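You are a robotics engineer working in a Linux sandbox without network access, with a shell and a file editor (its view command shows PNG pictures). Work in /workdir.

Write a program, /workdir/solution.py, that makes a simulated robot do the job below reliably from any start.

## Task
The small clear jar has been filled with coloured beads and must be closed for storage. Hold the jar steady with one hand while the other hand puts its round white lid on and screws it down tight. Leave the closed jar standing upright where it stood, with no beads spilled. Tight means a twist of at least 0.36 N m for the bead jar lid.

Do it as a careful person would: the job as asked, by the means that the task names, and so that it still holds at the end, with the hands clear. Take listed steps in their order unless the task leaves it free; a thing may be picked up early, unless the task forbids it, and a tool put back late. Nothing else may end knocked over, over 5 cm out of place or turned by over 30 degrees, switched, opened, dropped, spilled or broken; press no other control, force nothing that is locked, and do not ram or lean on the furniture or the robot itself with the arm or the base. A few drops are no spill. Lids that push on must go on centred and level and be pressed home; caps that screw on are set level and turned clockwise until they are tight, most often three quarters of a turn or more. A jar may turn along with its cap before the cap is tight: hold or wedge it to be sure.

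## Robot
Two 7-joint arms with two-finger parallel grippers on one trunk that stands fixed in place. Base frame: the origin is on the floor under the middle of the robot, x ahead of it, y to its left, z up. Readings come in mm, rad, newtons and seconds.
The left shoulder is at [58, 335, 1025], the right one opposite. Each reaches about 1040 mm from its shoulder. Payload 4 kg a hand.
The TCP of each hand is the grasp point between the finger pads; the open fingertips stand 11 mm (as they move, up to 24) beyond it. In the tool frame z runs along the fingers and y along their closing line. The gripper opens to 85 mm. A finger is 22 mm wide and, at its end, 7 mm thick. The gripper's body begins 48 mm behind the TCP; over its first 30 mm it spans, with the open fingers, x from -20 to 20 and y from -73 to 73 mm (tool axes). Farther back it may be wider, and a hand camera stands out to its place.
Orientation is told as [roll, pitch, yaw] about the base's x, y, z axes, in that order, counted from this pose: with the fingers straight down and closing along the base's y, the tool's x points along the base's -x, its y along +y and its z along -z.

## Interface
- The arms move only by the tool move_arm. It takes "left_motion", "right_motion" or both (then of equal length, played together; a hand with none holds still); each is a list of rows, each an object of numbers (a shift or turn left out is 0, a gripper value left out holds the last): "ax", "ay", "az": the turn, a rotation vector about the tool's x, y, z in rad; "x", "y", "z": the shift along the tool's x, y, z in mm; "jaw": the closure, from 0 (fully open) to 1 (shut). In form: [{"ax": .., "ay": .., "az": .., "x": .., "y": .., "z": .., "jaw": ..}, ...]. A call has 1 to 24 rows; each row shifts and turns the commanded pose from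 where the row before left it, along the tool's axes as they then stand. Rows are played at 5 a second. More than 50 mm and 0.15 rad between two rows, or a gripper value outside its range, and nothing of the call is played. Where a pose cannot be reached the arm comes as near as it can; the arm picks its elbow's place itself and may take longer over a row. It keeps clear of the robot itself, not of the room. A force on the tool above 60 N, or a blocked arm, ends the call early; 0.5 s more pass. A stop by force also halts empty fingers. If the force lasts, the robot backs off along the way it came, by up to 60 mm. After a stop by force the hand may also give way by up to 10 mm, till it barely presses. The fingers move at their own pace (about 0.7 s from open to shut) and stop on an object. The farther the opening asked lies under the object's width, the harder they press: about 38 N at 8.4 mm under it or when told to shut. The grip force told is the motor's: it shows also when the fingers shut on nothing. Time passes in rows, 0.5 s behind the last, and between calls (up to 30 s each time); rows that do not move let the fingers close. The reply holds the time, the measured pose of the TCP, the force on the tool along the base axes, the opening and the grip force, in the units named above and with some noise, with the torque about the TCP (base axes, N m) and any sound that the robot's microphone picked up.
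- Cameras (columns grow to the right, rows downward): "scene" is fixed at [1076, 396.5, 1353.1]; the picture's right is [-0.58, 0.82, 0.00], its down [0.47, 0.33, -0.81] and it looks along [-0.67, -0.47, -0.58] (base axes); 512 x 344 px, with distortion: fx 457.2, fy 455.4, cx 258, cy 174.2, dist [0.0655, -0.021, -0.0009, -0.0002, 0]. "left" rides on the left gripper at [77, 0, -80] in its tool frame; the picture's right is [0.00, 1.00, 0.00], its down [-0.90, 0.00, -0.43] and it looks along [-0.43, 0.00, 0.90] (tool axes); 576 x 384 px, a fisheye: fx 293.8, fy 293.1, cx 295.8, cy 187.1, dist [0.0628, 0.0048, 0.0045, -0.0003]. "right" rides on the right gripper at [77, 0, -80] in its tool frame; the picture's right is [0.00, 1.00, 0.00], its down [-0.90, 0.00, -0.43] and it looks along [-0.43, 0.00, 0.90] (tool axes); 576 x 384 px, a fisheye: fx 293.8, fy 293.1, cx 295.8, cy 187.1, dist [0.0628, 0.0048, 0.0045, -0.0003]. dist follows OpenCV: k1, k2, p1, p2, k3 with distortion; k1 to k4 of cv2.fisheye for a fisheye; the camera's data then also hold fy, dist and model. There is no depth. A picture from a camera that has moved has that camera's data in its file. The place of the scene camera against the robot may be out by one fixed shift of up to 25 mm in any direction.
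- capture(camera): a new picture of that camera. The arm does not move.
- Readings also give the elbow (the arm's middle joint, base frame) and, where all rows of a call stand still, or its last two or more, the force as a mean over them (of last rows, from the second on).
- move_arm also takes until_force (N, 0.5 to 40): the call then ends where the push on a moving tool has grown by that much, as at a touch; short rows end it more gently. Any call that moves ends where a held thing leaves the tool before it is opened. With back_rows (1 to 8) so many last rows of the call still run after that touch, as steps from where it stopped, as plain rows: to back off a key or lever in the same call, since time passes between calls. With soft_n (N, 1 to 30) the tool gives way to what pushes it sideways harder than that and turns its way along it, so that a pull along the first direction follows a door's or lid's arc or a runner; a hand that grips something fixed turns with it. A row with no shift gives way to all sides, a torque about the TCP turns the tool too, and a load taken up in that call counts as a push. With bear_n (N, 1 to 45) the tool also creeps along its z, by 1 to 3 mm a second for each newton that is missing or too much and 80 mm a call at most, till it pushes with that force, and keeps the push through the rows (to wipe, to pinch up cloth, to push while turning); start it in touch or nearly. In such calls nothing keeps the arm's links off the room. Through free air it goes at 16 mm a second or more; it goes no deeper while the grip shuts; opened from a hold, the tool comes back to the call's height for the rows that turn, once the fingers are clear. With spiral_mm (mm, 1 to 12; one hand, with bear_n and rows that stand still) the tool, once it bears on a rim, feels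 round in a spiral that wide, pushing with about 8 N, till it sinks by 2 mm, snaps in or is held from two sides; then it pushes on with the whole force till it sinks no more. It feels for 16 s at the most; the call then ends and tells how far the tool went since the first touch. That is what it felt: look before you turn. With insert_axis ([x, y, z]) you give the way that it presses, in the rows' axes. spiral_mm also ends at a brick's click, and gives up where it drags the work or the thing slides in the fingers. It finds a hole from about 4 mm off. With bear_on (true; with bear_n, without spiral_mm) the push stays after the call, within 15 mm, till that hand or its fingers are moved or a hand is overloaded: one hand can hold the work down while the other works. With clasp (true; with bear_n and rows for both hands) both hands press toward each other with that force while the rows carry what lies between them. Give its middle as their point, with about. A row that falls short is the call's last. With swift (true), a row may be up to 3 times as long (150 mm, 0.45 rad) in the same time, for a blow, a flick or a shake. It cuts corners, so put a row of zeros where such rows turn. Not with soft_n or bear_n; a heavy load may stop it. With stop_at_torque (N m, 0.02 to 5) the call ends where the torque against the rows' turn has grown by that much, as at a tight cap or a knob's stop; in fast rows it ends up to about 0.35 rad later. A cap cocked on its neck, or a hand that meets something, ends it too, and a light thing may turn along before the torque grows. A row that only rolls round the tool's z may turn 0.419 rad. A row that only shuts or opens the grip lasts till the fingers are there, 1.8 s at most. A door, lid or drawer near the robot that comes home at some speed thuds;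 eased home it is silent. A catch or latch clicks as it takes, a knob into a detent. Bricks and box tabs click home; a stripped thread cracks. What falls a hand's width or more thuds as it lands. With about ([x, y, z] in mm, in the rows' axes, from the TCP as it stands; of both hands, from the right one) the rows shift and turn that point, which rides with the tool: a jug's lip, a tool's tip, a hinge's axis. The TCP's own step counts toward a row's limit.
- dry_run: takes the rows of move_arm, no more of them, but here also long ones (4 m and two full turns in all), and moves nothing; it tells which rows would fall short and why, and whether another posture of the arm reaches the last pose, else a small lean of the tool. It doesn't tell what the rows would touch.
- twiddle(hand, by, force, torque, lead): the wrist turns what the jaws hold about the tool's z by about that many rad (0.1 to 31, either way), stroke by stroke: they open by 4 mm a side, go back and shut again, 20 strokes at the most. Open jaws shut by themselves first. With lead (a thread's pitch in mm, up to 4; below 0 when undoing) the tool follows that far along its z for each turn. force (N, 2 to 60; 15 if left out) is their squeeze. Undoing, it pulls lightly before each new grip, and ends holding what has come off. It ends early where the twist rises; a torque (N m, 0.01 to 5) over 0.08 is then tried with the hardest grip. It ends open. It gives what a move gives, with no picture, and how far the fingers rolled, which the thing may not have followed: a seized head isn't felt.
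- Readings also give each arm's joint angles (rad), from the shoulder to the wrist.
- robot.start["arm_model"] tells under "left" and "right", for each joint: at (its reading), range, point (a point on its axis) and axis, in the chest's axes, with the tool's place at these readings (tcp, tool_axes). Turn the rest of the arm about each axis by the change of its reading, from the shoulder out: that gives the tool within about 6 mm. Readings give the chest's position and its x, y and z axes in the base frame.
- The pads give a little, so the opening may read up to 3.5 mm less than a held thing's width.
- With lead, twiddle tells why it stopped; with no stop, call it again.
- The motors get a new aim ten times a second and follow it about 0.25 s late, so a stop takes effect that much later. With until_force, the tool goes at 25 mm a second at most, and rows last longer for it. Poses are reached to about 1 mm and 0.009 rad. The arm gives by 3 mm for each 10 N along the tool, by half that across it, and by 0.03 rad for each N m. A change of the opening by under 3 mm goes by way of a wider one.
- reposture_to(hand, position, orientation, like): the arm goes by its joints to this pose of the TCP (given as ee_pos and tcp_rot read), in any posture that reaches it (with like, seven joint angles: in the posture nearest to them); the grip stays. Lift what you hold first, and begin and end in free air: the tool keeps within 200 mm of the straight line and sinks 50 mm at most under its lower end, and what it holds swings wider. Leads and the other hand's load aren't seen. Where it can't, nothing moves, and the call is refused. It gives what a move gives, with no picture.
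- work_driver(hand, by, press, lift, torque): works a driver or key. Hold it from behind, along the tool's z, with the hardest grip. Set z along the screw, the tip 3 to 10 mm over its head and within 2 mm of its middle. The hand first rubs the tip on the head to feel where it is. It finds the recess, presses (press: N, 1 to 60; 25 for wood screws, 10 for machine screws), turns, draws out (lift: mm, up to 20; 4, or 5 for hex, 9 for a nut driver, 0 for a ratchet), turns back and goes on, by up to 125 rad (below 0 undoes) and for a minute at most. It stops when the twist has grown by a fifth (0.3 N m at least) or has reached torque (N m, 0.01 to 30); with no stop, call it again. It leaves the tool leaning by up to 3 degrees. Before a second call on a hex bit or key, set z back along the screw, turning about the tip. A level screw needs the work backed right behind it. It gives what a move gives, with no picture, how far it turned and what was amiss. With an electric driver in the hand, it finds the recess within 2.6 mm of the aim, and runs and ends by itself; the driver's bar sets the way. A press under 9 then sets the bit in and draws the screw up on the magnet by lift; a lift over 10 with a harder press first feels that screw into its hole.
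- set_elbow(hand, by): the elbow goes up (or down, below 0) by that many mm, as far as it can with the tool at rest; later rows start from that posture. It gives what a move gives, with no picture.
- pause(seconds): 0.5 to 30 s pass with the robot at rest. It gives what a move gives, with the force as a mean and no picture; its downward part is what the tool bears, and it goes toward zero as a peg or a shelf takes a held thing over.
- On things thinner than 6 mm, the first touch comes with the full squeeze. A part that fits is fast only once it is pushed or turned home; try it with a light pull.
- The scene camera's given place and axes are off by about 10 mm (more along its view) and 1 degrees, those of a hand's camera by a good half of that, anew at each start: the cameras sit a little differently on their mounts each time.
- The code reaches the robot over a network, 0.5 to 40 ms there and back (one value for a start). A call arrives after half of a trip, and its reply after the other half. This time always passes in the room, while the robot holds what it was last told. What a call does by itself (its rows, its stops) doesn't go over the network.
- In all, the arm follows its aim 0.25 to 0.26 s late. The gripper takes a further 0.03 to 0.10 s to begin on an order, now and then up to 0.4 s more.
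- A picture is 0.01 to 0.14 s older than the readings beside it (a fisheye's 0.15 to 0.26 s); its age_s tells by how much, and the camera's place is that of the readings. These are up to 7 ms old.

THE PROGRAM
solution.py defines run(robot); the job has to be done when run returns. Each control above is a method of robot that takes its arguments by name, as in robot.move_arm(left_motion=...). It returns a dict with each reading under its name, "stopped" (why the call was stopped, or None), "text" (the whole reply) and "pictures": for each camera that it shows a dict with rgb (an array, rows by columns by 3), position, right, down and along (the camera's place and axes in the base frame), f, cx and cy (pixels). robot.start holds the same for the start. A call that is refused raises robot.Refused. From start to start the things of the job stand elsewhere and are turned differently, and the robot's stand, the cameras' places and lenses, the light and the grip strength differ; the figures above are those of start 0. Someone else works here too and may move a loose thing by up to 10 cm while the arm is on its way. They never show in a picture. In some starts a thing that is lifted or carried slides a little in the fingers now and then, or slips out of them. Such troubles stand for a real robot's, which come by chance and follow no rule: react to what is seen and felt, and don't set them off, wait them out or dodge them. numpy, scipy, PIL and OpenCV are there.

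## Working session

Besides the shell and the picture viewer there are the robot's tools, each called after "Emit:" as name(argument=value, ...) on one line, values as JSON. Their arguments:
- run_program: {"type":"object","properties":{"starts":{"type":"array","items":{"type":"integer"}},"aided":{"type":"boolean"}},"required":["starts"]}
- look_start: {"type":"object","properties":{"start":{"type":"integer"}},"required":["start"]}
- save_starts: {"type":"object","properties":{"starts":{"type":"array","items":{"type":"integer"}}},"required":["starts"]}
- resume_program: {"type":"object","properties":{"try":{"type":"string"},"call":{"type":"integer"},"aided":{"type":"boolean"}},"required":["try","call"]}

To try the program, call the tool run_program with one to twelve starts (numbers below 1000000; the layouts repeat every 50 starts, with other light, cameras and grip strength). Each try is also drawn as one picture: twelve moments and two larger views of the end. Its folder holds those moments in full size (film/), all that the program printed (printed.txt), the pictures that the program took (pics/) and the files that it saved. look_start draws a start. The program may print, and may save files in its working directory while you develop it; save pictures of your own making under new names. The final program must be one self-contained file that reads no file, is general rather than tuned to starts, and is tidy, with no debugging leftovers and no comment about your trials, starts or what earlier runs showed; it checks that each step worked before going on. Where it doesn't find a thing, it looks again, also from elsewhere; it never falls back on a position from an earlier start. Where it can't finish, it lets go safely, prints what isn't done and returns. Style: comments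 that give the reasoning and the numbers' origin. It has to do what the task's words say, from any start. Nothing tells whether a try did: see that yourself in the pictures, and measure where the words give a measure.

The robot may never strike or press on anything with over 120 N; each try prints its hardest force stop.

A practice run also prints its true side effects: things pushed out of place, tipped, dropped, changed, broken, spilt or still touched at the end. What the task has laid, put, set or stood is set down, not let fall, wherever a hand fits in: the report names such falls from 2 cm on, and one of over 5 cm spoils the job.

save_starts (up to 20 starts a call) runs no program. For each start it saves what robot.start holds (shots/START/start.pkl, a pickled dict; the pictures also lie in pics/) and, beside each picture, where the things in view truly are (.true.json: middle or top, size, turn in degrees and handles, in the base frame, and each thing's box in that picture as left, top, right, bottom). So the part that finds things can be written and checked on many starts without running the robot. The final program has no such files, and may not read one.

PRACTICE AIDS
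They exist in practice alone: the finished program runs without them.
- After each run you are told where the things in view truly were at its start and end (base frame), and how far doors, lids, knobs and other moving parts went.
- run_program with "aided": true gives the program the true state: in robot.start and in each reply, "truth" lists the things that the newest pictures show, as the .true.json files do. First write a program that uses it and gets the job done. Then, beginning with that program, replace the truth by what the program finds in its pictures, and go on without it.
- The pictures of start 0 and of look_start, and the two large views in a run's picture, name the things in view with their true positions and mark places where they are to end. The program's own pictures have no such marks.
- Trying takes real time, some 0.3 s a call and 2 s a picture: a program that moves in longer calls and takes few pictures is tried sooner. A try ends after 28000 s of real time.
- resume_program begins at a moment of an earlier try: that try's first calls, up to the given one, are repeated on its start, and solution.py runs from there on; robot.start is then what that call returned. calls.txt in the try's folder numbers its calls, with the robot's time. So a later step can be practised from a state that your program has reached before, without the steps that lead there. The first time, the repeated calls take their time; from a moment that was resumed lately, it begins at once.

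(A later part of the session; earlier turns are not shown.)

Emit:
run_program(starts=[0], aided=true)

```text
start 0: the program ran to its end; ended at 234 s after 172 calls; force stops 0; side effects: none; picture: runs/011_start0/film.png
truly, at the start (base frame, mm): bead jar middle [734.0, 176.0, 828.0], turned 58.0 degrees; bead jar lid middle [770.0, -90.0, 805.0], turned -90.0 degrees
truly, at the end (base frame, mm): bead jar middle [737.0, 176.0, 828.0], turned 59.0 degrees; bead jar lid middle [737.0, 176.0, 854.0], turned 28.0 degrees
truly, parts that move: stamping press lid turns from 0 (shut) to 181 (open) degrees: 181 at the start, 181 to 181 on the way, 181 at the end
Setback: the lid did not meet the jar
The lid is tight: 0.61 N m after 267 degrees.
Done: the closed jar stands in its place.
calls 172 t 233.6
```

```bash
cd /workdir; sed -n '28,150p' runs/011_start0/trace.txt | cut -c1-230
```

```text
   >> calibrate [] -> (np.float64(800.5668829867403), 3109, array([ 78.11,  -0.38, -77.12])) 1.9s
20 t 21.9 l 6 p [642.0, 202.3, 1020.1] F [0.0, 0.4, 0.6] T [-0.04, -0.01, 0.0] w 85.3 0.1 el 1427.1  ["left joints allow a turn about the tool's z of: [4.538, -4.538]", "right joints allow a turn about the tool's z of: [4.538, -4.
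20 t 21.9 r 6 p [639.0, -201.4, 1021.9] F [0.3, 0.5, -0.4] T [0.0, -0.01, 0.01] w 85.3 0.0 el 1428.8  ["left joints allow a turn about the tool's z of: [4.538, -4.538]", "right joints allow a turn about the tool's z of: [4.538, -4
21 t 22.9 l 2 p [639.8, 199.0, 1020.4] F [-0.4, 0.0, 0.0] T [0.03, -0.02, 0.04] w 85.3 0.0 el 1426.8  ["left joints allow a turn about the tool's z of: [4.538, -4.538]", "right joints allow a turn about the tool's z of: [4.538, -4
21 t 22.9 r 2 p [639.7, -200.7, 1019.5] F [-0.1, -0.3, 0.5] T [0.0, 0.04, 0.0] w 85.3 0.0 el 1427.6  ["left joints allow a turn about the tool's z of: [4.538, -4.538]", "right joints allow a turn about the tool's z of: [4.538, -4.
22 shot left jar[734.0, 176.0, 828.0] y58.0 t0 lid[770.0, -90.0, 805.0] y-90.0 t0
   >> see ['jar'] -> (np.float32(2.7516518), array([735.21, 176.63, 801.04])) 0.1s
      fit 1 [769.64 -88.04 812.04] [0. 0.] 0.97
   >> see ['lid'] -> (np.float32(1.3419743), array([769.64, -88.04, 801.04])) 0.1s
23 shot right jar[734.0, 176.0, 828.0] y58.0 t0 lid[770.0, -90.0, 805.0] y-90.0 t0
   >> see ['jar'] -> (np.float32(0.88326335), array([732.  , 188.  , 801.04])) 0.1s
      fit 1 [768.05 -90.07 812.04] [0. 0.] 1.0
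   >> see ['lid'] -> (np.float32(1.4277608), array([768.05, -90.07, 801.04])) 0.1s
24 t 25.1 l 7 p [558.4, 381.2, 1057.7] F [0.2, -0.4, -0.1] T [0.01, -0.01, 0.0] w 85.3 0.0 el 1445.0  ["left joints allow a turn about the tool's z of: [4.538, -1.571]", "right joints allow a turn about the tool's z of: [1.571, -4
24 t 25.1 r 7 p [561.8, -379.8, 1058.5] F [-0.2, -0.2, 0.7] T [0.01, 0.01, 0.0] w 85.3 0.0 el 1443.7  ["left joints allow a turn about the tool's z of: [4.538, -1.571]", "right joints allow a turn about the tool's z of: [1.571, -4
25 t 26.0 l 2 p [558.9, 378.5, 1060.0] F [0.9, 0.7, 0.7] T [-0.01, 0.0, -0.01] w 85.3 0.1 el 1444.6  ["left joints allow a turn about the tool's z of: [4.538, -1.571]", "right joints allow a turn about the tool's z of: [1.571, -4.
25 t 26.0 r 2 p [561.1, -378.9, 1058.5] F [-0.5, 1.0, 1.1] T [-0.02, -0.01, -0.02] w 85.3 0.1 el 1445.3  ["left joints allow a turn about the tool's z of: [4.538, -1.571]", "right joints allow a turn about the tool's z of: [1.571,
   >> find ['jar', 'lid'] -> [array([735.21, 176.63, 801.04]), array([768.05, -90.07, 801.04])] 0.3s
26 t 29.9 r 16 p [730.2, 170.0, 906.8] F [-0.4, 0.6, 0.3] T [0.01, 0.0, 0.02] w 85.3 0.1 el 1231.7  ["right joints allow a turn about the tool's z of: [1.222, -5.236]"]
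27 shot right jar[734.0, 176.0, 828.0] y58.0 t0 lid[770.0, -90.0, 805.0] y-90.0 t0
   >> see ['jar'] -> (np.float32(3.613556), array([733.96, 175.4 , 801.04])) 0.1s
28 t 33.7 r 16 p [561.1, -381.7, 1060.0] F [-0.2, -0.4, 0.1] T [0.0, -0.03, -0.04] w 85.3 0.1 el 1443.9  ["right joints allow a turn about the tool's z of: [1.571, -4.538]"]
29 t 34.8 l 2 p [559.8, 377.9, 1060.7] F [-0.5, -0.9, 0.5] T [0.02, 0.01, 0.01] w 70.5 0.0 el 1445.4  ["left joints allow a turn about the tool's z of: [4.538, -1.571]"]
30 t 37.8 l 11 p [734.0, 182.7, 907.6] F [-0.3, 0.6, -0.5] T [0.0, -0.01, 0.02] w 70.5 0.1 el 1168.3  ["left joints allow a turn about the tool's z of: [4.189, -1.92]"]
31 shot left jar[734.0, 176.0, 828.0] y58.0 t0 lid[770.0, -90.0, 805.0] y-90.0 t0
   >> see ['jar'] -> (np.float32(3.3095973), array([734.29, 176.13, 801.04])) 0.1s
32 t 38.8 l 2 p [733.7, 184.5, 892.5] F [-0.3, -0.1, 0.8] T [-0.01, -0.01, -0.02] w 70.5 0.1 el 1159.4  ["left joints allow a turn about the tool's z of: [4.189, -2.094]"]
33 t 42.4 l 15 p [734.7, 186.2, 829.3] F [-0.1, -0.3, -0.3] T [-0.01, 0.02, 0.03] w 70.5 0.1 el 1115.6  ["left joints allow a turn about the tool's z of: [4.363, -2.094]"]
34 t 43.7 l 2 p [734.8, 186.2, 829.6] F [-0.7, -0.7, 0.5] T [0.02, -0.03, 0.01] w 46.8 36.6 el 1113.2  ["left joints allow a turn about the tool's z of: [4.363, -2.094]"]
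   >> hold_jar [array([735.21, 176.63, 801.04]), np.float64(-85.0), np.float64(69.0)] -> [735.52 175.55 801.05] 0.2s
35 t 44.8 r 2 p [561.3, -381.1, 1059.6] F [-0.2, -0.7, 0.9] T [0.02, 0.02, 0.0] w 62.3 0.0 el 1443.9  ["right joints allow a turn about the tool's z of: [1.571, -4.538]"]
36 t 47.6 r 11 p [763.8, -92.8, 901.9] F [-0.4, -0.9, -0.7] T [0.01, -0.03, 0.0] w 62.3 0.1 el 1305.8  ["right joints allow a turn about the tool's z of: [1.571, -5.236]"]
37 t 48.5 r 2 p [762.8, -97.1, 906.5] F [-0.3, 0.3, -0.2] T [-0.01, 0.02, 0.01] w 62.3 0.1 el 1307.0  ["right joints allow a turn about the tool's z of: [1.571, -5.236]"]
38 shot right jar[735.0, 175.0, 828.0] y59.0 t0 lid[770.0, -90.0, 805.0] y-90.0 t0
      fit 1 [769.54 -91.46 812.04] [0. 0.] 1.0
   >> see ['lid'] -> (np.float32(1.4285715), array([769.54, -91.46, 801.04])) 0.1s
39 t 49.5 r 2 p [765.2, -99.8, 891.2] F [-0.1, -0.6, -1.0] T [0.0, -0.01, 0.04] w 62.3 0.1 el 1299.2  ["right joints allow a turn about the tool's z of: [1.571, -5.236]"]
40 t 53.0 r 15 p [765.0, -99.6, 828.1] F [0.8, 0.2, 0.7] T [-0.05, 0.03, 0.0] w 62.3 0.1 el 1267.8  ["right joints allow a turn about the tool's z of: [1.745, -5.236]"]
41 t 54.4 r 2 p [765.0, -99.5, 828.3] F [0.4, 0.5, 0.1] T [-0.03, 0.01, 0.01] w 48.4 37.5 el 1267.8  ["right joints allow a turn about the tool's z of: [1.745, -5.236]"]
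42 t 56.1 r 6 p [765.3, -100.5, 893.9] F [0.2, -0.8, 0.3] T [-0.02, 0.0, -0.04] w 48.4 37.7 el 1301.1  ["right joints allow a turn about the tool's z of: [1.571, -5.236]"]
43 t 57.0 r 2 p [765.1, -96.8, 892.3] F [-0.2, 0.2, 0.3] T [-0.02, 0.01, 0.0] w 48.4 37.6 el 1298.7  ["right joints allow a turn about the tool's z of: [1.571, -5.236]"]
44 t 59.9 r 12 p [732.1, 170.3, 889.4] F [-0.1, -0.5, 0.3] T [0.0, -0.02, 0.03] w 48.4 37.1 el 1221.1  ["right joints allow a turn about the tool's z of: [1.222, -5.236]"]
45 t 60.9 r 2 p [733.6, 167.7, 893.0] F [-0.3, -0.9, 0.1] T [0.01, 0.03, 0.03] w 48.4 37.5 el 1222.1  ["right joints allow a turn about the tool's z of: [1.222, -5.236]"]
46 shot left jar[735.0, 175.0, 828.0] y59.0 t0 lid[737.0, 177.0, 870.0] y-71.0 t0
47 shot right jar[735.0, 175.0, 828.0] y59.0 t0 lid[738.0, 177.0, 870.0] y-71.0 t0
      fit 2 [736.57 177.08 873.72] [-0.46  1.14] 0.74
      fit 2 [736.58 177.07 873.72] [-0.51  1.19] 0.79
      fit 1 [736.01 178.   874.87] [-0.08  0.22] 1.0
      fit 1 [737.4  176.83 874.88] [-0.08  0.22] 0.9
   >> see_lid_near [array([735.52, 175.55, 878.05]), array([0., 0., 1.])] -> (array([737.4 , 176.83, 874.88]), array([-0.,  0.,  1.])) 0.1s
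48 t 62.1 r 2 p [732.5, 165.9, 890.7] F [0.9, -0.7, 0.6] T [0.03, -0.03, 0.0] w 48.4 37.2 el 1222.1  ["right joints allow a turn about the tool's z of: [1.222, -5.236]"]
49 t 65.6 r 15 p [730.9, 165.6, 879.3] F [1.6, -1.3, 2.0] T [-0.01, -0.04, -0.01] w 48.4 37.3 el 1222.1  ["right joints allow a turn about the tool's z of: [1.222, -5.236]"]
## Setback: the lid did not meet the jar
50 t 66.5 r 2 p [730.2, 166.7, 892.1] F [0.3, 0.1, 0.1] T [-0.04, 0.0, 0.02] w 48.4 37.0 el 1229.2  ["right joints allow a turn about the tool's z of: [1.222, -5.236]"]
51 t 69.5 r 12 p [763.0, -96.7, 892.0] F [-0.5, 0.1, 0.3] T [0.01, 0.0, 0.0] w 48.4 37.5 el 1301.5  ["right joints allow a turn about the tool's z of: [1.571, -5.236]"]
52 t 73.8 r 19 p [764.4, -97.9, 828.4] F [-0.2, 0.1, 0.4] T [-0.03, 0.0, 0.02] w 48.4 37.2 el 1267.5 stopped in row 19 (right hand): the force on the tool changed by as much as was asked; the commanded pose now lies on the row's l
53 t 75.1 r 10 p [764.2, -97.9, 828.4] F [-0.6, -0.3, 1.4] T [-0.02, 0.02, -0.01] w 48.4 37.9 el 1267.5 stopped in row 4 (right hand): the force on the tool changed by as much as was asked; the commanded pose now lies on the row's
54 t 76.2 r 2 p [765.1, -97.3, 828.1] F [-0.3, 0.1, -0.5] T [0.0, -0.03, 0.0] w 66.6 0.1 el 1269.0  ["right joints allow a turn about the tool's z of: [1.745, -5.236]"]
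55 t 78.0 r 6 p [764.0, -97.3, 915.6] F [-0.7, -0.2, 0.5] T [0.01, 0.04, 0.02] w 66.6 0.1 el 1311.4  ["right joints allow a turn about the tool's z of: [1.571, -5.236]"]
56 t 80.8 r 11 p [558.6, -378.6, 1057.8] F [-0.7, -0.1, 0.4] T [-0.02, -0.04, -0.02] w 66.6 0.1 el 1444.9  ["right joints allow a turn about the tool's z of: [1.571, -4.538]"]
57 t 82.1 r 2 p [558.7, -378.5, 1057.8] F [-1.0, 0.0, -0.1] T [0.0, -0.01, -0.01] w 85.5 0.0 el 1444.9  ["right joints allow a turn about the tool's z of: [1.571, -4.538]"]
58 t 83.3 l 10 p [734.3, 186.0, 829.7] F [0.5, -0.1, 1.2] T [-0.04, 0.05, 0.0] w 46.8 36.6 el 1110.9 stopped in row 3 (left hand): the force on the tool changed by as much as was asked; the commanded pose now lies on the row's lin
59 t 84.4 l 2 p [733.5, 185.4, 829.6] F [0.3, 0.8, -0.3] T [-0.01, -0.03, -0.04] w 66.1 0.0 el 1113.2  ["left joints allow a turn about the tool's z of: [4.014, -2.094]"]
60 t 86.1 l 6 p [733.0, 185.8, 914.5] F [0.4, -0.4, 0.5] T [0.02, -0.04, 0.02] w 66.1 0.2 el 1170.5  ["left joints allow a turn about the tool's z of: [4.189, -1.92]"]
61 t 88.9 l 11 p [561.5, 382.8, 1060.2] F [0.3, 0.6, -0.9] T [-0.05, -0.01, 0.02] w 66.1 0.0 el 1441.3  ["left joints allow a turn about the tool's z of: [4.538, -1.571]"]
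62 t 89.8 l 2 p [559.7, 379.9, 1060.4] F [-0.1, 0.0, 0.0] T [0.0, 0.01, -0.03] w 66.1 0.1 el 1443.4  ["left joints allow a turn about the tool's z of: [4.538, -1.571]"]
63 t 91.0 l 2 p [559.7, 379.9, 1060.4] F [0.2, 0.1, 0.5] T [0.0, 0.0, 0.01] w 85.1 0.0 el 1443.4  ["left joints allow a turn about the tool's z of: [4.538, -1.571]"]
   >> let_go [] -> None 0.0s
64 t 93.2 l 7 p [638.1, 196.2, 1021.0] F [0.8, -0.4, 0.0] T [-0.02, 0.01, 0.02] w 85.1 0.1 el 1428.0  ["left joints allow a turn about the tool's z of: [4.538, -4.538]", "right joints allow a turn about the tool's z of: [4.538, -4
64 t 93.2 r 7 p [639.2, -201.3, 1022.1] F [1.2, 0.3, -0.7] T [0.04, 0.01, 0.01] w 85.5 0.3 el 1426.4  ["left joints allow a turn about the tool's z of: [4.538, -4.538]", "right joints allow a turn about the tool's z of: [4.538, -4
65 t 94.1 l 2 p [640.9, 200.2, 1019.2] F [0.4, 0.3, 0.1] T [-0.02, 0.02, 0.01] w 85.1 0.1 el 1426.2  ["left joints allow a turn about the tool's z of: [4.538, -4.538]", "right joints allow a turn about the tool's z of: [4.538, -4.
65 t 94.1 r 2 p [640.1, -200.5, 1021.4] F [0.6, -0.6, 0.3] T [-0.02, 0.02, -0.03] w 85.5 0.0 el 1428.1  ["left joints allow a turn about the tool's z of: [4.538, -4.538]", "right joints allow a turn about the tool's z of: [4.538, 
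66 shot left jar[735.0, 176.0, 828.0] y59.0 t0 lid[771.0, -90.0, 805.0] y-89.0 t0
   >> see ['jar'] -> (np.float32(2.4790034), array([736.89, 175.96, 801.04])) 0.2s
      fit 1 [770.77 -87.16 812.04] [0. 0.] 1.0
   >> see ['lid'] -> (np.float32(1.3560381), array([770.77, -87.16, 801.04])) 0.1s
67 shot right jar[735.0, 176.0, 828.0] y59.0 t0 lid[771.0, -90.0, 805.0] y-89.0 t0
   >> see ['jar'] -> (np.float32(0.48182762), array([736.5 , 192.5 , 801.04])) 0.1s
      fit 1 [769.5  -89.69 812.04] [0. 0.] 0.96
   >> see ['lid'] -> (np.float32(1.4279869), array([769.5 , -89.69, 801.04])) 0.1s
68 t 96.5 l 7 p [564.2, 380.8, 1059.5] F [-0.2, -0.4, -1.1] T [0.05, 0.01, -0.02] w 85.1 0.1 el 1444.5  ["left joints allow a turn about the tool's z of: [4.538, -1.571]", "right joints allow a turn about the tool's z of: [1.571, 
68 t 96.5 r 7 p [560.1, -379.0, 1060.8] F [0.1, 0.1, 0.1] T [0.02, -0.01, -0.02] w 85.5 0.0 el 1443.0  ["left joints allow a turn about the tool's z of: [4.538, -1.571]", "right joints allow a turn about the tool's z of: [1.571, -
69 t 97.4 l 2 p [558.2, 380.1, 1060.1] F [-1.1, -0.3, 0.7] T [0.04, 0.03, -0.03] w 85.1 0.1 el 1445.0  ["left joints allow a turn about the tool's z of: [4.538, -1.571]", "right joints allow a turn about the tool's z of: [1.571, -
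69 t 97.4 r 2 p [560.9, -379.4, 1060.4] F [-0.1, -0.6, -0.5] T [0.01, -0.01, 0.0] w 85.5 0.0 el 1443.0  ["left joints allow a turn about the tool's z of: [4.538, -1.571]", "right joints allow a turn about the tool's z of: [1.571, 
   >> find ['jar', 'lid'] -> [array([736.89, 175.96, 801.04]), array([769.5 , -89.69, 801.04])] 0.4s
70 t 101.3 r 16 p [736.1, 167.9, 904.6] F [-0.4, 0.3, -0.6] T [0.02, 0.01, 0.01] w 85.5 0.2 el 1222.5  ["right joints allow a turn about the tool's z of: [1.222, -5.236]"]
71 t 102.2 r 2 p [733.1, 169.2, 907.1] F [-0.3, -0.6, -0.4] T [0.01, 0.01, 0.0] w 85.5 0.0 el 1228.3  ["right joints allow a turn about the tool's z of: [1.222, -5.236]"]
72 shot right jar[735.0, 176.0, 828.0] y59.0 t0 lid[771.0, -90.0, 805.0] y-89.0 t0
   >> see ['jar'] -> (np.float32(3.6964195), array([735.09, 174.76, 801.04])) 0.1s
73 t 106.2 r 16 p [558.6, -377.7, 1059.5] F [1.2, 0.4, -0.4] T [-0.01, -0.02, 0.03] w 85.5 0.1 el 1442.1  ["right joints allow a turn about the tool's z of: [1.571, -4.538]"]
74 t 107.3 l 2 p [558.7, 379.7, 1059.8] F [-0.2, 0.4, 0.1] T [-0.02, -0.04, -0.05] w 70.4 0.0 el 1442.6  ["left joints allow a turn about the tool's z of: [4.538, -1.571]"]
75 t 110.2 l 11 p [730.0, 185.6, 908.3] F [0.1, 0.3, -0.3] T [0.0, 0.03, 0.0] w 70.4 0.1 el 1167.7  ["left joints allow a turn about the tool's z of: [4.189, -2.094]"]
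76 t 111.1 l 2 p [735.3, 184.7, 906.6] F [1.3, 0.0, 0.4] T [-0.01, 0.01, 0.02] w 70.4 0.1 el 1167.0  ["left joints allow a turn about the tool's z of: [4.189, -1.92]"]
77 shot left jar[735.0, 176.0, 828.0] y59.0 t0 lid[771.0, -90.0, 805.0] y-89.0 t0
   >> see ['jar'] -> (np.float32(3.2906442), array([735.26, 176.02, 801.04])) 0.1s
78 t 112.2 l 2 p [733.7, 185.2, 892.0] F [-1.0, 0.6, -0.1] T [-0.01, 0.03, 0.01] w 70.4 0.1 el 1160.5  ["left joints allow a turn about the tool's z of: [4.189, -2.094]"]
79 t 115.5 l 14 p [735.3, 184.7, 824.9] F [-0.4, -0.3, -0.3] T [-0.02, -0.03, 0.01] w 70.4 0.0 el 1105.0  ["left joints allow a turn about the tool's z of: [4.363, -2.094]"]
80 t 116.8 l 2 p [735.7, 184.8, 825.8] F [0.2, -0.4, 0.4] T [-0.01, -0.02, 0.04] w 47.1 37.1 el 1106.4  ["left joints allow a turn about the tool's z of: [4.363, -2.094]"]
   >> hold_jar [array([736.89, 175.96, 801.04]), np.float64(-85.0), np.float64(69.0)] -> [736.26 174.86 801.05] 0.2s
81 t 117.9 r 2 p [558.8, -377.3, 1059.4] F [0.0, -0.3, 0.1] T [0.0, 0.0, -0.03] w 62.6 0.0 el 1442.1  ["right joints allow a turn about the tool's z of: [1.571, -4.538]"]
82 t 120.6 r 11 p [762.6, -97.1, 908.9] F [-1.6, 0.2, 0.1] T [0.03, 0.0, -0.01] w 62.6 0.1 el 1310.0  ["right joints allow a turn about the tool's z of: [1.571, -5.236]"]
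83 t 121.5 r 2 p [766.1, -94.0, 905.0] F [-1.5, 0.6, 0.4] T [0.01, 0.02, -0.04] w 62.6 0.0 el 1305.7  ["right joints allow a turn about the tool's z of: [1.571, -5.236]"]
84 shot right jar[736.0, 175.0, 828.0] y59.0 t0 lid[771.0, -90.0, 805.0] y-89.0 t0
      fit 1 [770.9  -90.58 812.04] [0. 0.] 0.94
   >> see ['lid'] -> (np.float32(1.4285715), array([770.9 , -90.58, 801.04])) 0.1s
85 t 122.5 r 2 p [767.4, -95.0, 890.4] F [-0.2, 0.2, -0.1] T [0.02, 0.03, 0.02] w 62.6 0.1 el 1296.6  ["right joints allow a turn about the tool's z of: [1.571, -5.236]"]
86 t 125.8 r 14 p [765.3, -95.9, 823.4] F [-0.4, 0.2, 0.0] T [0.01, 0.01, 0.0] w 62.6 0.1 el 1264.9  ["right joints allow a turn about the tool's z of: [1.745, -5.236]"]
87 t 127.1 r 2 p [765.4, -95.7, 824.3] F [1.2, 0.2, 2.6] T [0.01, 0.04, -0.02] w 49.3 37.1 el 1261.1  ["right joints allow a turn about the tool's z of: [1.745, -5.236]"]
88 t 128.8 r 6 p [765.1, -95.4, 889.6] F [-0.4, 0.3, 0.1] T [-0.03, -0.02, 0.04] w 49.3 37.9 el 1297.5  ["right joints allow a turn about the tool's z of: [1.571, -5.236]"]
89 t 131.9 r 12 p [731.9, 169.3, 889.8] F [-0.8, -0.8, -0.4] T [-0.02, -0.02, -0.02] w 49.3 37.8 el 1221.8  ["right joints allow a turn about the tool's z of: [1.222, -5.236]"]
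90 shot left jar[736.0, 175.0, 828.0] y59.0 t0 lid[735.0, 177.0, 871.0] y-70.0 t0
91 shot right jar[736.0, 175.0, 828.0] y59.0 t0 lid[735.0, 177.0, 871.0] y-70.0 t0
      fit 2 [734.74 176.28 875.51] [-0.92  1.02] 0.83
      fit 2 [734.74 176.28 875.53] [-0.84  1.01] 0.85
      fit 1 [734.5  177.35 876.73] [-0.34 -0.27] 0.99
      fit 1 [734.6  176.36 876.72] [-0.34 -0.27] 0.94
   >> see_lid_near [array([736.26, 174.86, 878.05]), array([0., 0., 1.])] -> (array([734.6 , 176.36, 876.72]), array([-0.01, -0.  ,  1.  ])) 0.1s
92 t 133.1 r 3 p [733.5, 169.4, 882.4] F [0.9, 0.4, 0.1] T [0.01, 0.05, 0.0] w 49.3 37.4 el 1221.1  ["right joints allow a turn about the tool's z of: [1.222, -5.236]"]
93 t 134.0 r 2 p [733.9, 168.0, 885.9] F [0.1, -0.5, 0.0] T [0.01, -0.02, 0.02] w 49.3 37.6 el 1224.1  ["right joints allow a turn about the tool's z of: [1.222, -5.236]"]
94 t 136.5 r 15 p [735.0, 166.3, 880.2] F [-0.4, -0.1, 1.7] T [0.03, -0.02, 0.0] w 49.3 37.3 el 1218.4 stopped in row 10 (right hand): the force on the tool changed by as much as was asked; the commanded pose now lies on the row's
95 shot left jar[736.0, 175.0, 828.0] y59.0 t0 lid[738.0, 174.0, 862.0] y-70.0 t0
96 shot right jar[736.0, 175.0, 828.0] y59.0 t0 lid[738.0, 174.0, 862.0] y-70.0 t0
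      fit 2 [737.72 173.25 866.  ] [-0.55  0.61] 0.99
```

View /workdir/runs/011_start0/film.png

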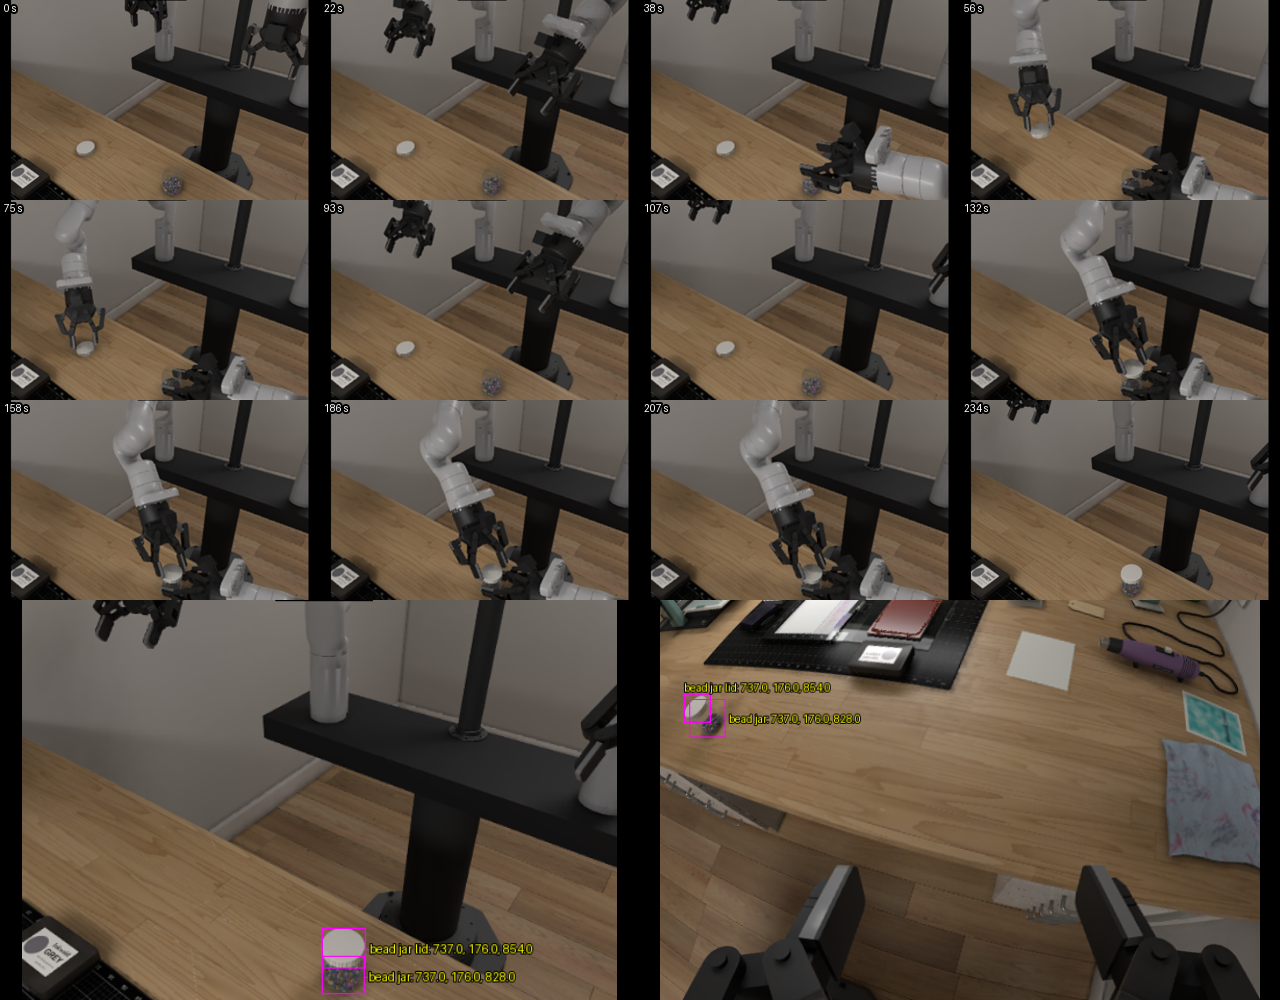

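```bash
cd /workdir; for s in 0 1 10; do grep err runs/010_start$s/printed.txt | sed 's/F \[.*T \[[^]]*\]//' | cut -c1-150 | tail -22; echo; done; grep -m1 -o "stopped in row.*" runs/011_start0/trace.txt | cut -c1-500
```

```text
5  r t 8.5 p [ 730.9 -169.1  939.8] err [ 0.9  0.9 -0.2] [-0. -3.  3.]  w 85.3 0.1  
5  l t 8.5 p [730.5 168.9 939.8] err [ 0.5 -1.1 -0.2] [ 3. -2.  1.]  w 85.3 0.1  
8  r t 10.7 p [ 759.6 -198.6  930.7] err [-0.4  1.4  0.7] [ 1.  1. -3.]  w 85.3 0.0  
8  l t 10.7 p [759.7 199.9 929.6] err [-0.3 -0.1 -0.4] [ 3. -3. -0.]  w 85.3 0.0  
11  r t 12.7 p [ 738.7 -218.6  940.7] err [-1.3  1.4  0.7] [ 4. -0. -4.]  w 85.3 0.1  
11  l t 12.7 p [739.9 218.7 939.4] err [-0.1 -1.3 -0.6] [-1.  1.  0.]  w 85.3 0.1  
14  r t 14.6 p [ 729.  -200.7  931.4] err [-1.  -0.7  1.4] [ 2.  1. -1.]  w 85.3 0.1  
14  l t 14.6 p [729.7 198.4 929.1] err [-0.3 -1.6 -0.9] [-0.  4. -2.]  w 85.3 0.1  
17  r t 17.0 p [ 740.2 -199.5  951.6] err [0.2 0.5 1.6] [ 4. -5.  0.]  w 85.3 0.0  
17  l t 17.0 p [740.2 199.3 950.8] err [ 0.2 -0.7  0.8] [-2.  3.  0.]  w 85.3 0.1  
20  r t 18.8 p [ 601.5 -327.5 1049.2] err [ 1.5  2.5 -0.8] [ 2.  0. -6.]  w 85.3 0.1  
21  l t 20.5 p [732.9 175.  930.7] err [-1.1 -1.   0.7] [ 0. -4. -1.]  w 85.3 0.1  
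23  l t 22.2 p [724.8 179.9 905.9] err [-0.82 -0.6  -0.19] [ 4. -2.  6.]  w 85.3 0.0  
25  l t 23.7 p [726.9 179.7 825.8] err [ 1.28 -0.8  -0.29] [ 3. -1.  4.]  w 85.3 0.0  
27 jaw l t 24.9 p [726.8 179.7 825.6] err [ 1.18 -0.8  -0.49] [ 3. -1.  4.]  w 56.7 0.2  
28 jaw l t 26.3 p [726.7 179.8 825.6] err [ 1.08 -0.7  -0.49] [ 3. -1.  4.]  w 47.4 36.3  
30 carry l t 28.2 p [790.9 126.9 833.4] err [ 0.9  -1.1   1.31] [ 1. -1.  1.]  w 47.4 36.6  
31  l t 29.9 p [788.4 137.2 831.1] err [ 1.65  0.26 -0.99] [ 2. -0.  0.]  w 47.4 37.7  
32 down l t 31.6 p [787.2 136.6 825.5] err [ 0.45 -0.34  3.41] [-0. -1.  1.]  w 47.4 36.3 stopped in row 5 (left hand): the force on the too 
33  r t 35.5 p [819.4  63.2 910.5] err [5.46 0.98 0.5 ] [-2.  3. -2.]  w 85.3 0.0  
35  r t 37.6 p [791.7 128.5 949.5] err [ 1.7  0.5 -0.5] [-2.  3. -2.]  w 85.3 0.3  
37  r t 39.5 p [793.6 127.3 900.4] err [ 3.6 -0.7  0.4] [-2.  3. -2.]  w 85.3 0.1  

5  r t 8.3 p [ 730.3 -170.2  940.1] err [ 0.3 -0.2  0.1] [-2. -1.  2.]  w 85.2 0.0  
5  l t 8.3 p [730.  170.3 940.5] err [0.  0.3 0.5] [-2. -3. -2.]  w 85.2 0.0  
8  r t 10.5 p [ 760.3 -199.7  930.4] err [0.3 0.3 0.4] [ 3. -1.  0.]  w 85.2 0.0  
8  l t 10.5 p [759.8 200.  930.9] err [-0.2  0.   0.9] [ 2. -0.  1.]  w 85.2 0.0  
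11  r t 12.7 p [ 739.3 -219.6  940.8] err [-0.7  0.4  0.8] [3. 2. 3.]  w 85.2 0.1  
11  l t 12.7 p [739.7 219.8 940.1] err [-0.3 -0.2  0.1] [ 1. -1. -2.]  w 85.2 0.1  
14  r t 14.7 p [ 729.9 -200.1  929.9] err [-0.1 -0.1 -0.1] [ 1. -1. -1.]  w 85.2 0.0  
14  l t 14.7 p [730.7 199.5 930.1] err [ 0.7 -0.5  0.1] [ 2. -2.  3.]  w 85.2 0.1  
17  r t 17.2 p [ 740.5 -199.5  950.6] err [0.5 0.5 0.6] [-0.  2. -5.]  w 85.2 0.1  
17  l t 17.2 p [740.  199.4 950.8] err [ 0.  -0.6  0.8] [-3. -4. -0.]  w 85.2 0.1  
20  r t 19.8 p [ 600.6 -328.4 1050.2] err [0.6 1.6 0.2] [-0.  4. -2.]  w 85.2 0.1  
21  l t 22.2 p [905.4 147.2 931.7] err [1.4 0.2 1.7] [-5. -0. -3.]  w 85.2 0.1  
23  l t 24.7 p [896.  151.6 907.2] err [0.43 0.2  1.11] [-3. -2.  0.]  w 85.2 0.1  
25  l t 26.2 p [896.8 152.  825.5] err [ 1.23  0.6  -0.59] [-3. -2. -1.]  w 85.2 0.1  
27 jaw l t 27.2 p [895.9 151.2 825.8] err [ 0.33 -0.2  -0.29] [-3. -2. -1.]  w 56.4 0.1  
28 jaw l t 29.1 p [896.2 151.3 825.8] err [ 0.63 -0.1  -0.29] [-3. -2. -1.]  w 46.2 26.4  
30 carry l t 31.4 p [789.4 111.2 832.5] err [-0.6  -2.3   0.41] [-3. -2.  1.]  w 46.2 26.1  
31  l t 33.2 p [787.5 121.2 832.9] err [ 0.75 -1.24  0.81] [-1.  0. -4.]  w 46.2 26.7  
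32 down l t 34.9 p [786.9 121.5 825.8] err [ 0.15 -0.94  3.71] [-3. -0. -2.]  w 46.2 27.0 stopped in row 5 (left hand): the force on the too 
33  r t 38.8 p [815.4  48.5 910.1] err [1.46 0.78 0.1 ] [ 2.  6. -4.]  w 85.2 0.1  
35  r t 40.2 p [790.7 114.5 949.2] err [ 0.7  1.  -0.8] [ 2.  6. -4.]  w 85.2 0.1  
37  r t 41.4 p [790.6 112.9 899.6] err [ 0.6 -0.6 -0.4] [ 2.  6. -6.]  w 85.2 0.0  

5  r t 8.5 p [ 730.7 -168.3  941.3] err [0.7 1.7 1.3] [1. 4. 2.]  w 85.2 0.1  
5  l t 8.5 p [731.  169.2 938.6] err [ 1.  -0.8 -1.4] [-2.  4. -3.]  w 85.4 0.0  
8  r t 10.7 p [ 759.9 -198.6  930.8] err [-0.1  1.4  0.8] [-1. -2. -1.]  w 85.2 0.0  
8  l t 10.7 p [760.6 199.8 930.4] err [ 0.6 -0.2  0.4] [ 0.  1. -2.]  w 85.4 0.0  
11  r t 12.7 p [ 739.6 -219.7  941.4] err [-0.4  0.3  1.4] [3. 2. 3.]  w 85.2 0.0  
11  l t 12.7 p [740.2 219.9 940.9] err [ 0.2 -0.1  0.9] [-2.  1. -5.]  w 85.4 0.1  
14  r t 14.8 p [ 729.9 -198.2  930.4] err [-0.1  1.8  0.4] [-0.  1. -1.]  w 85.2 0.0  
14  l t 14.8 p [729.6 200.1 930.6] err [-0.4  0.1  0.6] [ 2. -3.  2.]  w 85.4 0.1  
17  r t 17.3 p [ 740.1 -199.   950.2] err [0.1 1.  0.2] [ 0. -5.  3.]  w 85.2 0.1  
17  l t 17.3 p [739.9 200.2 950.2] err [-0.1  0.2  0.2] [-1.  1.  1.]  w 85.4 0.2  
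20  r t 19.3 p [ 600.6 -329.2 1049.6] err [ 0.6  0.8 -0.4] [-1. -1. -0.]  w 85.2 0.0  
21  l t 22.1 p [924.6 147.5 930.1] err [ 2.6 -1.5  0.1] [-2.  0.  0.]  w 85.4 0.1  
23  l t 24.5 p [913.9 153.9 905.1] err [ 0.36  0.56 -0.99] [-5. -1.  3.]  w 85.4 0.1  
25  l t 26.1 p [914.1 153.5 826.9] err [0.56 0.16 0.81] [-5. -1.  2.]  w 85.4 0.0  
27 jaw l t 27.1 p [914.  153.5 826.9] err [0.46 0.16 0.81] [-5. -1.  2.]  w 56.6 0.2  
28 jaw l t 28.6 p [914.  153.6 826.9] err [0.46 0.26 0.81] [-6. -1.  1.]  w 46.3 27.6  
30 carry l t 31.3 p [790.1 113.9 832.3] err [ 0.1  -0.6   0.21] [-6. -1.  1.]  w 46.3 27.1  
31  l t 33.2 p [787.6 123.1 830.7] err [ 0.85 -0.34 -1.39] [-1. -1. -2.]  w 46.3 27.9  
32 down l t 34.8 p [787.8 123.3 827. ] err [ 1.05 -0.14  4.91] [-3. -2.  0.]  w 46.3 27.3 stopped in row 5 (left hand): the force on the too 
33  r t 38.0 p [813.3  50.7 909.6] err [-0.64  1.98 -0.4 ] [-6.  0.  3.]  w 85.2 0.0  
35  r t 39.4 p [789.4 114.5 950.7] err [-0.6  0.   0.7] [-5. -1.  2.]  w 85.2 0.1  
37  r t 40.6 p [790.3 114.7 899.7] err [ 0.3  0.2 -0.3] [-4. -1.  1.]  w 85.2 0.1  

stopped in row 19 (right hand): the force on the tool changed by as much as was asked; the commanded pose now lies on the row's line, as far along as the tool got ["right joints allow a turn about the tool's z of: [1.745, -5.061]"]
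```

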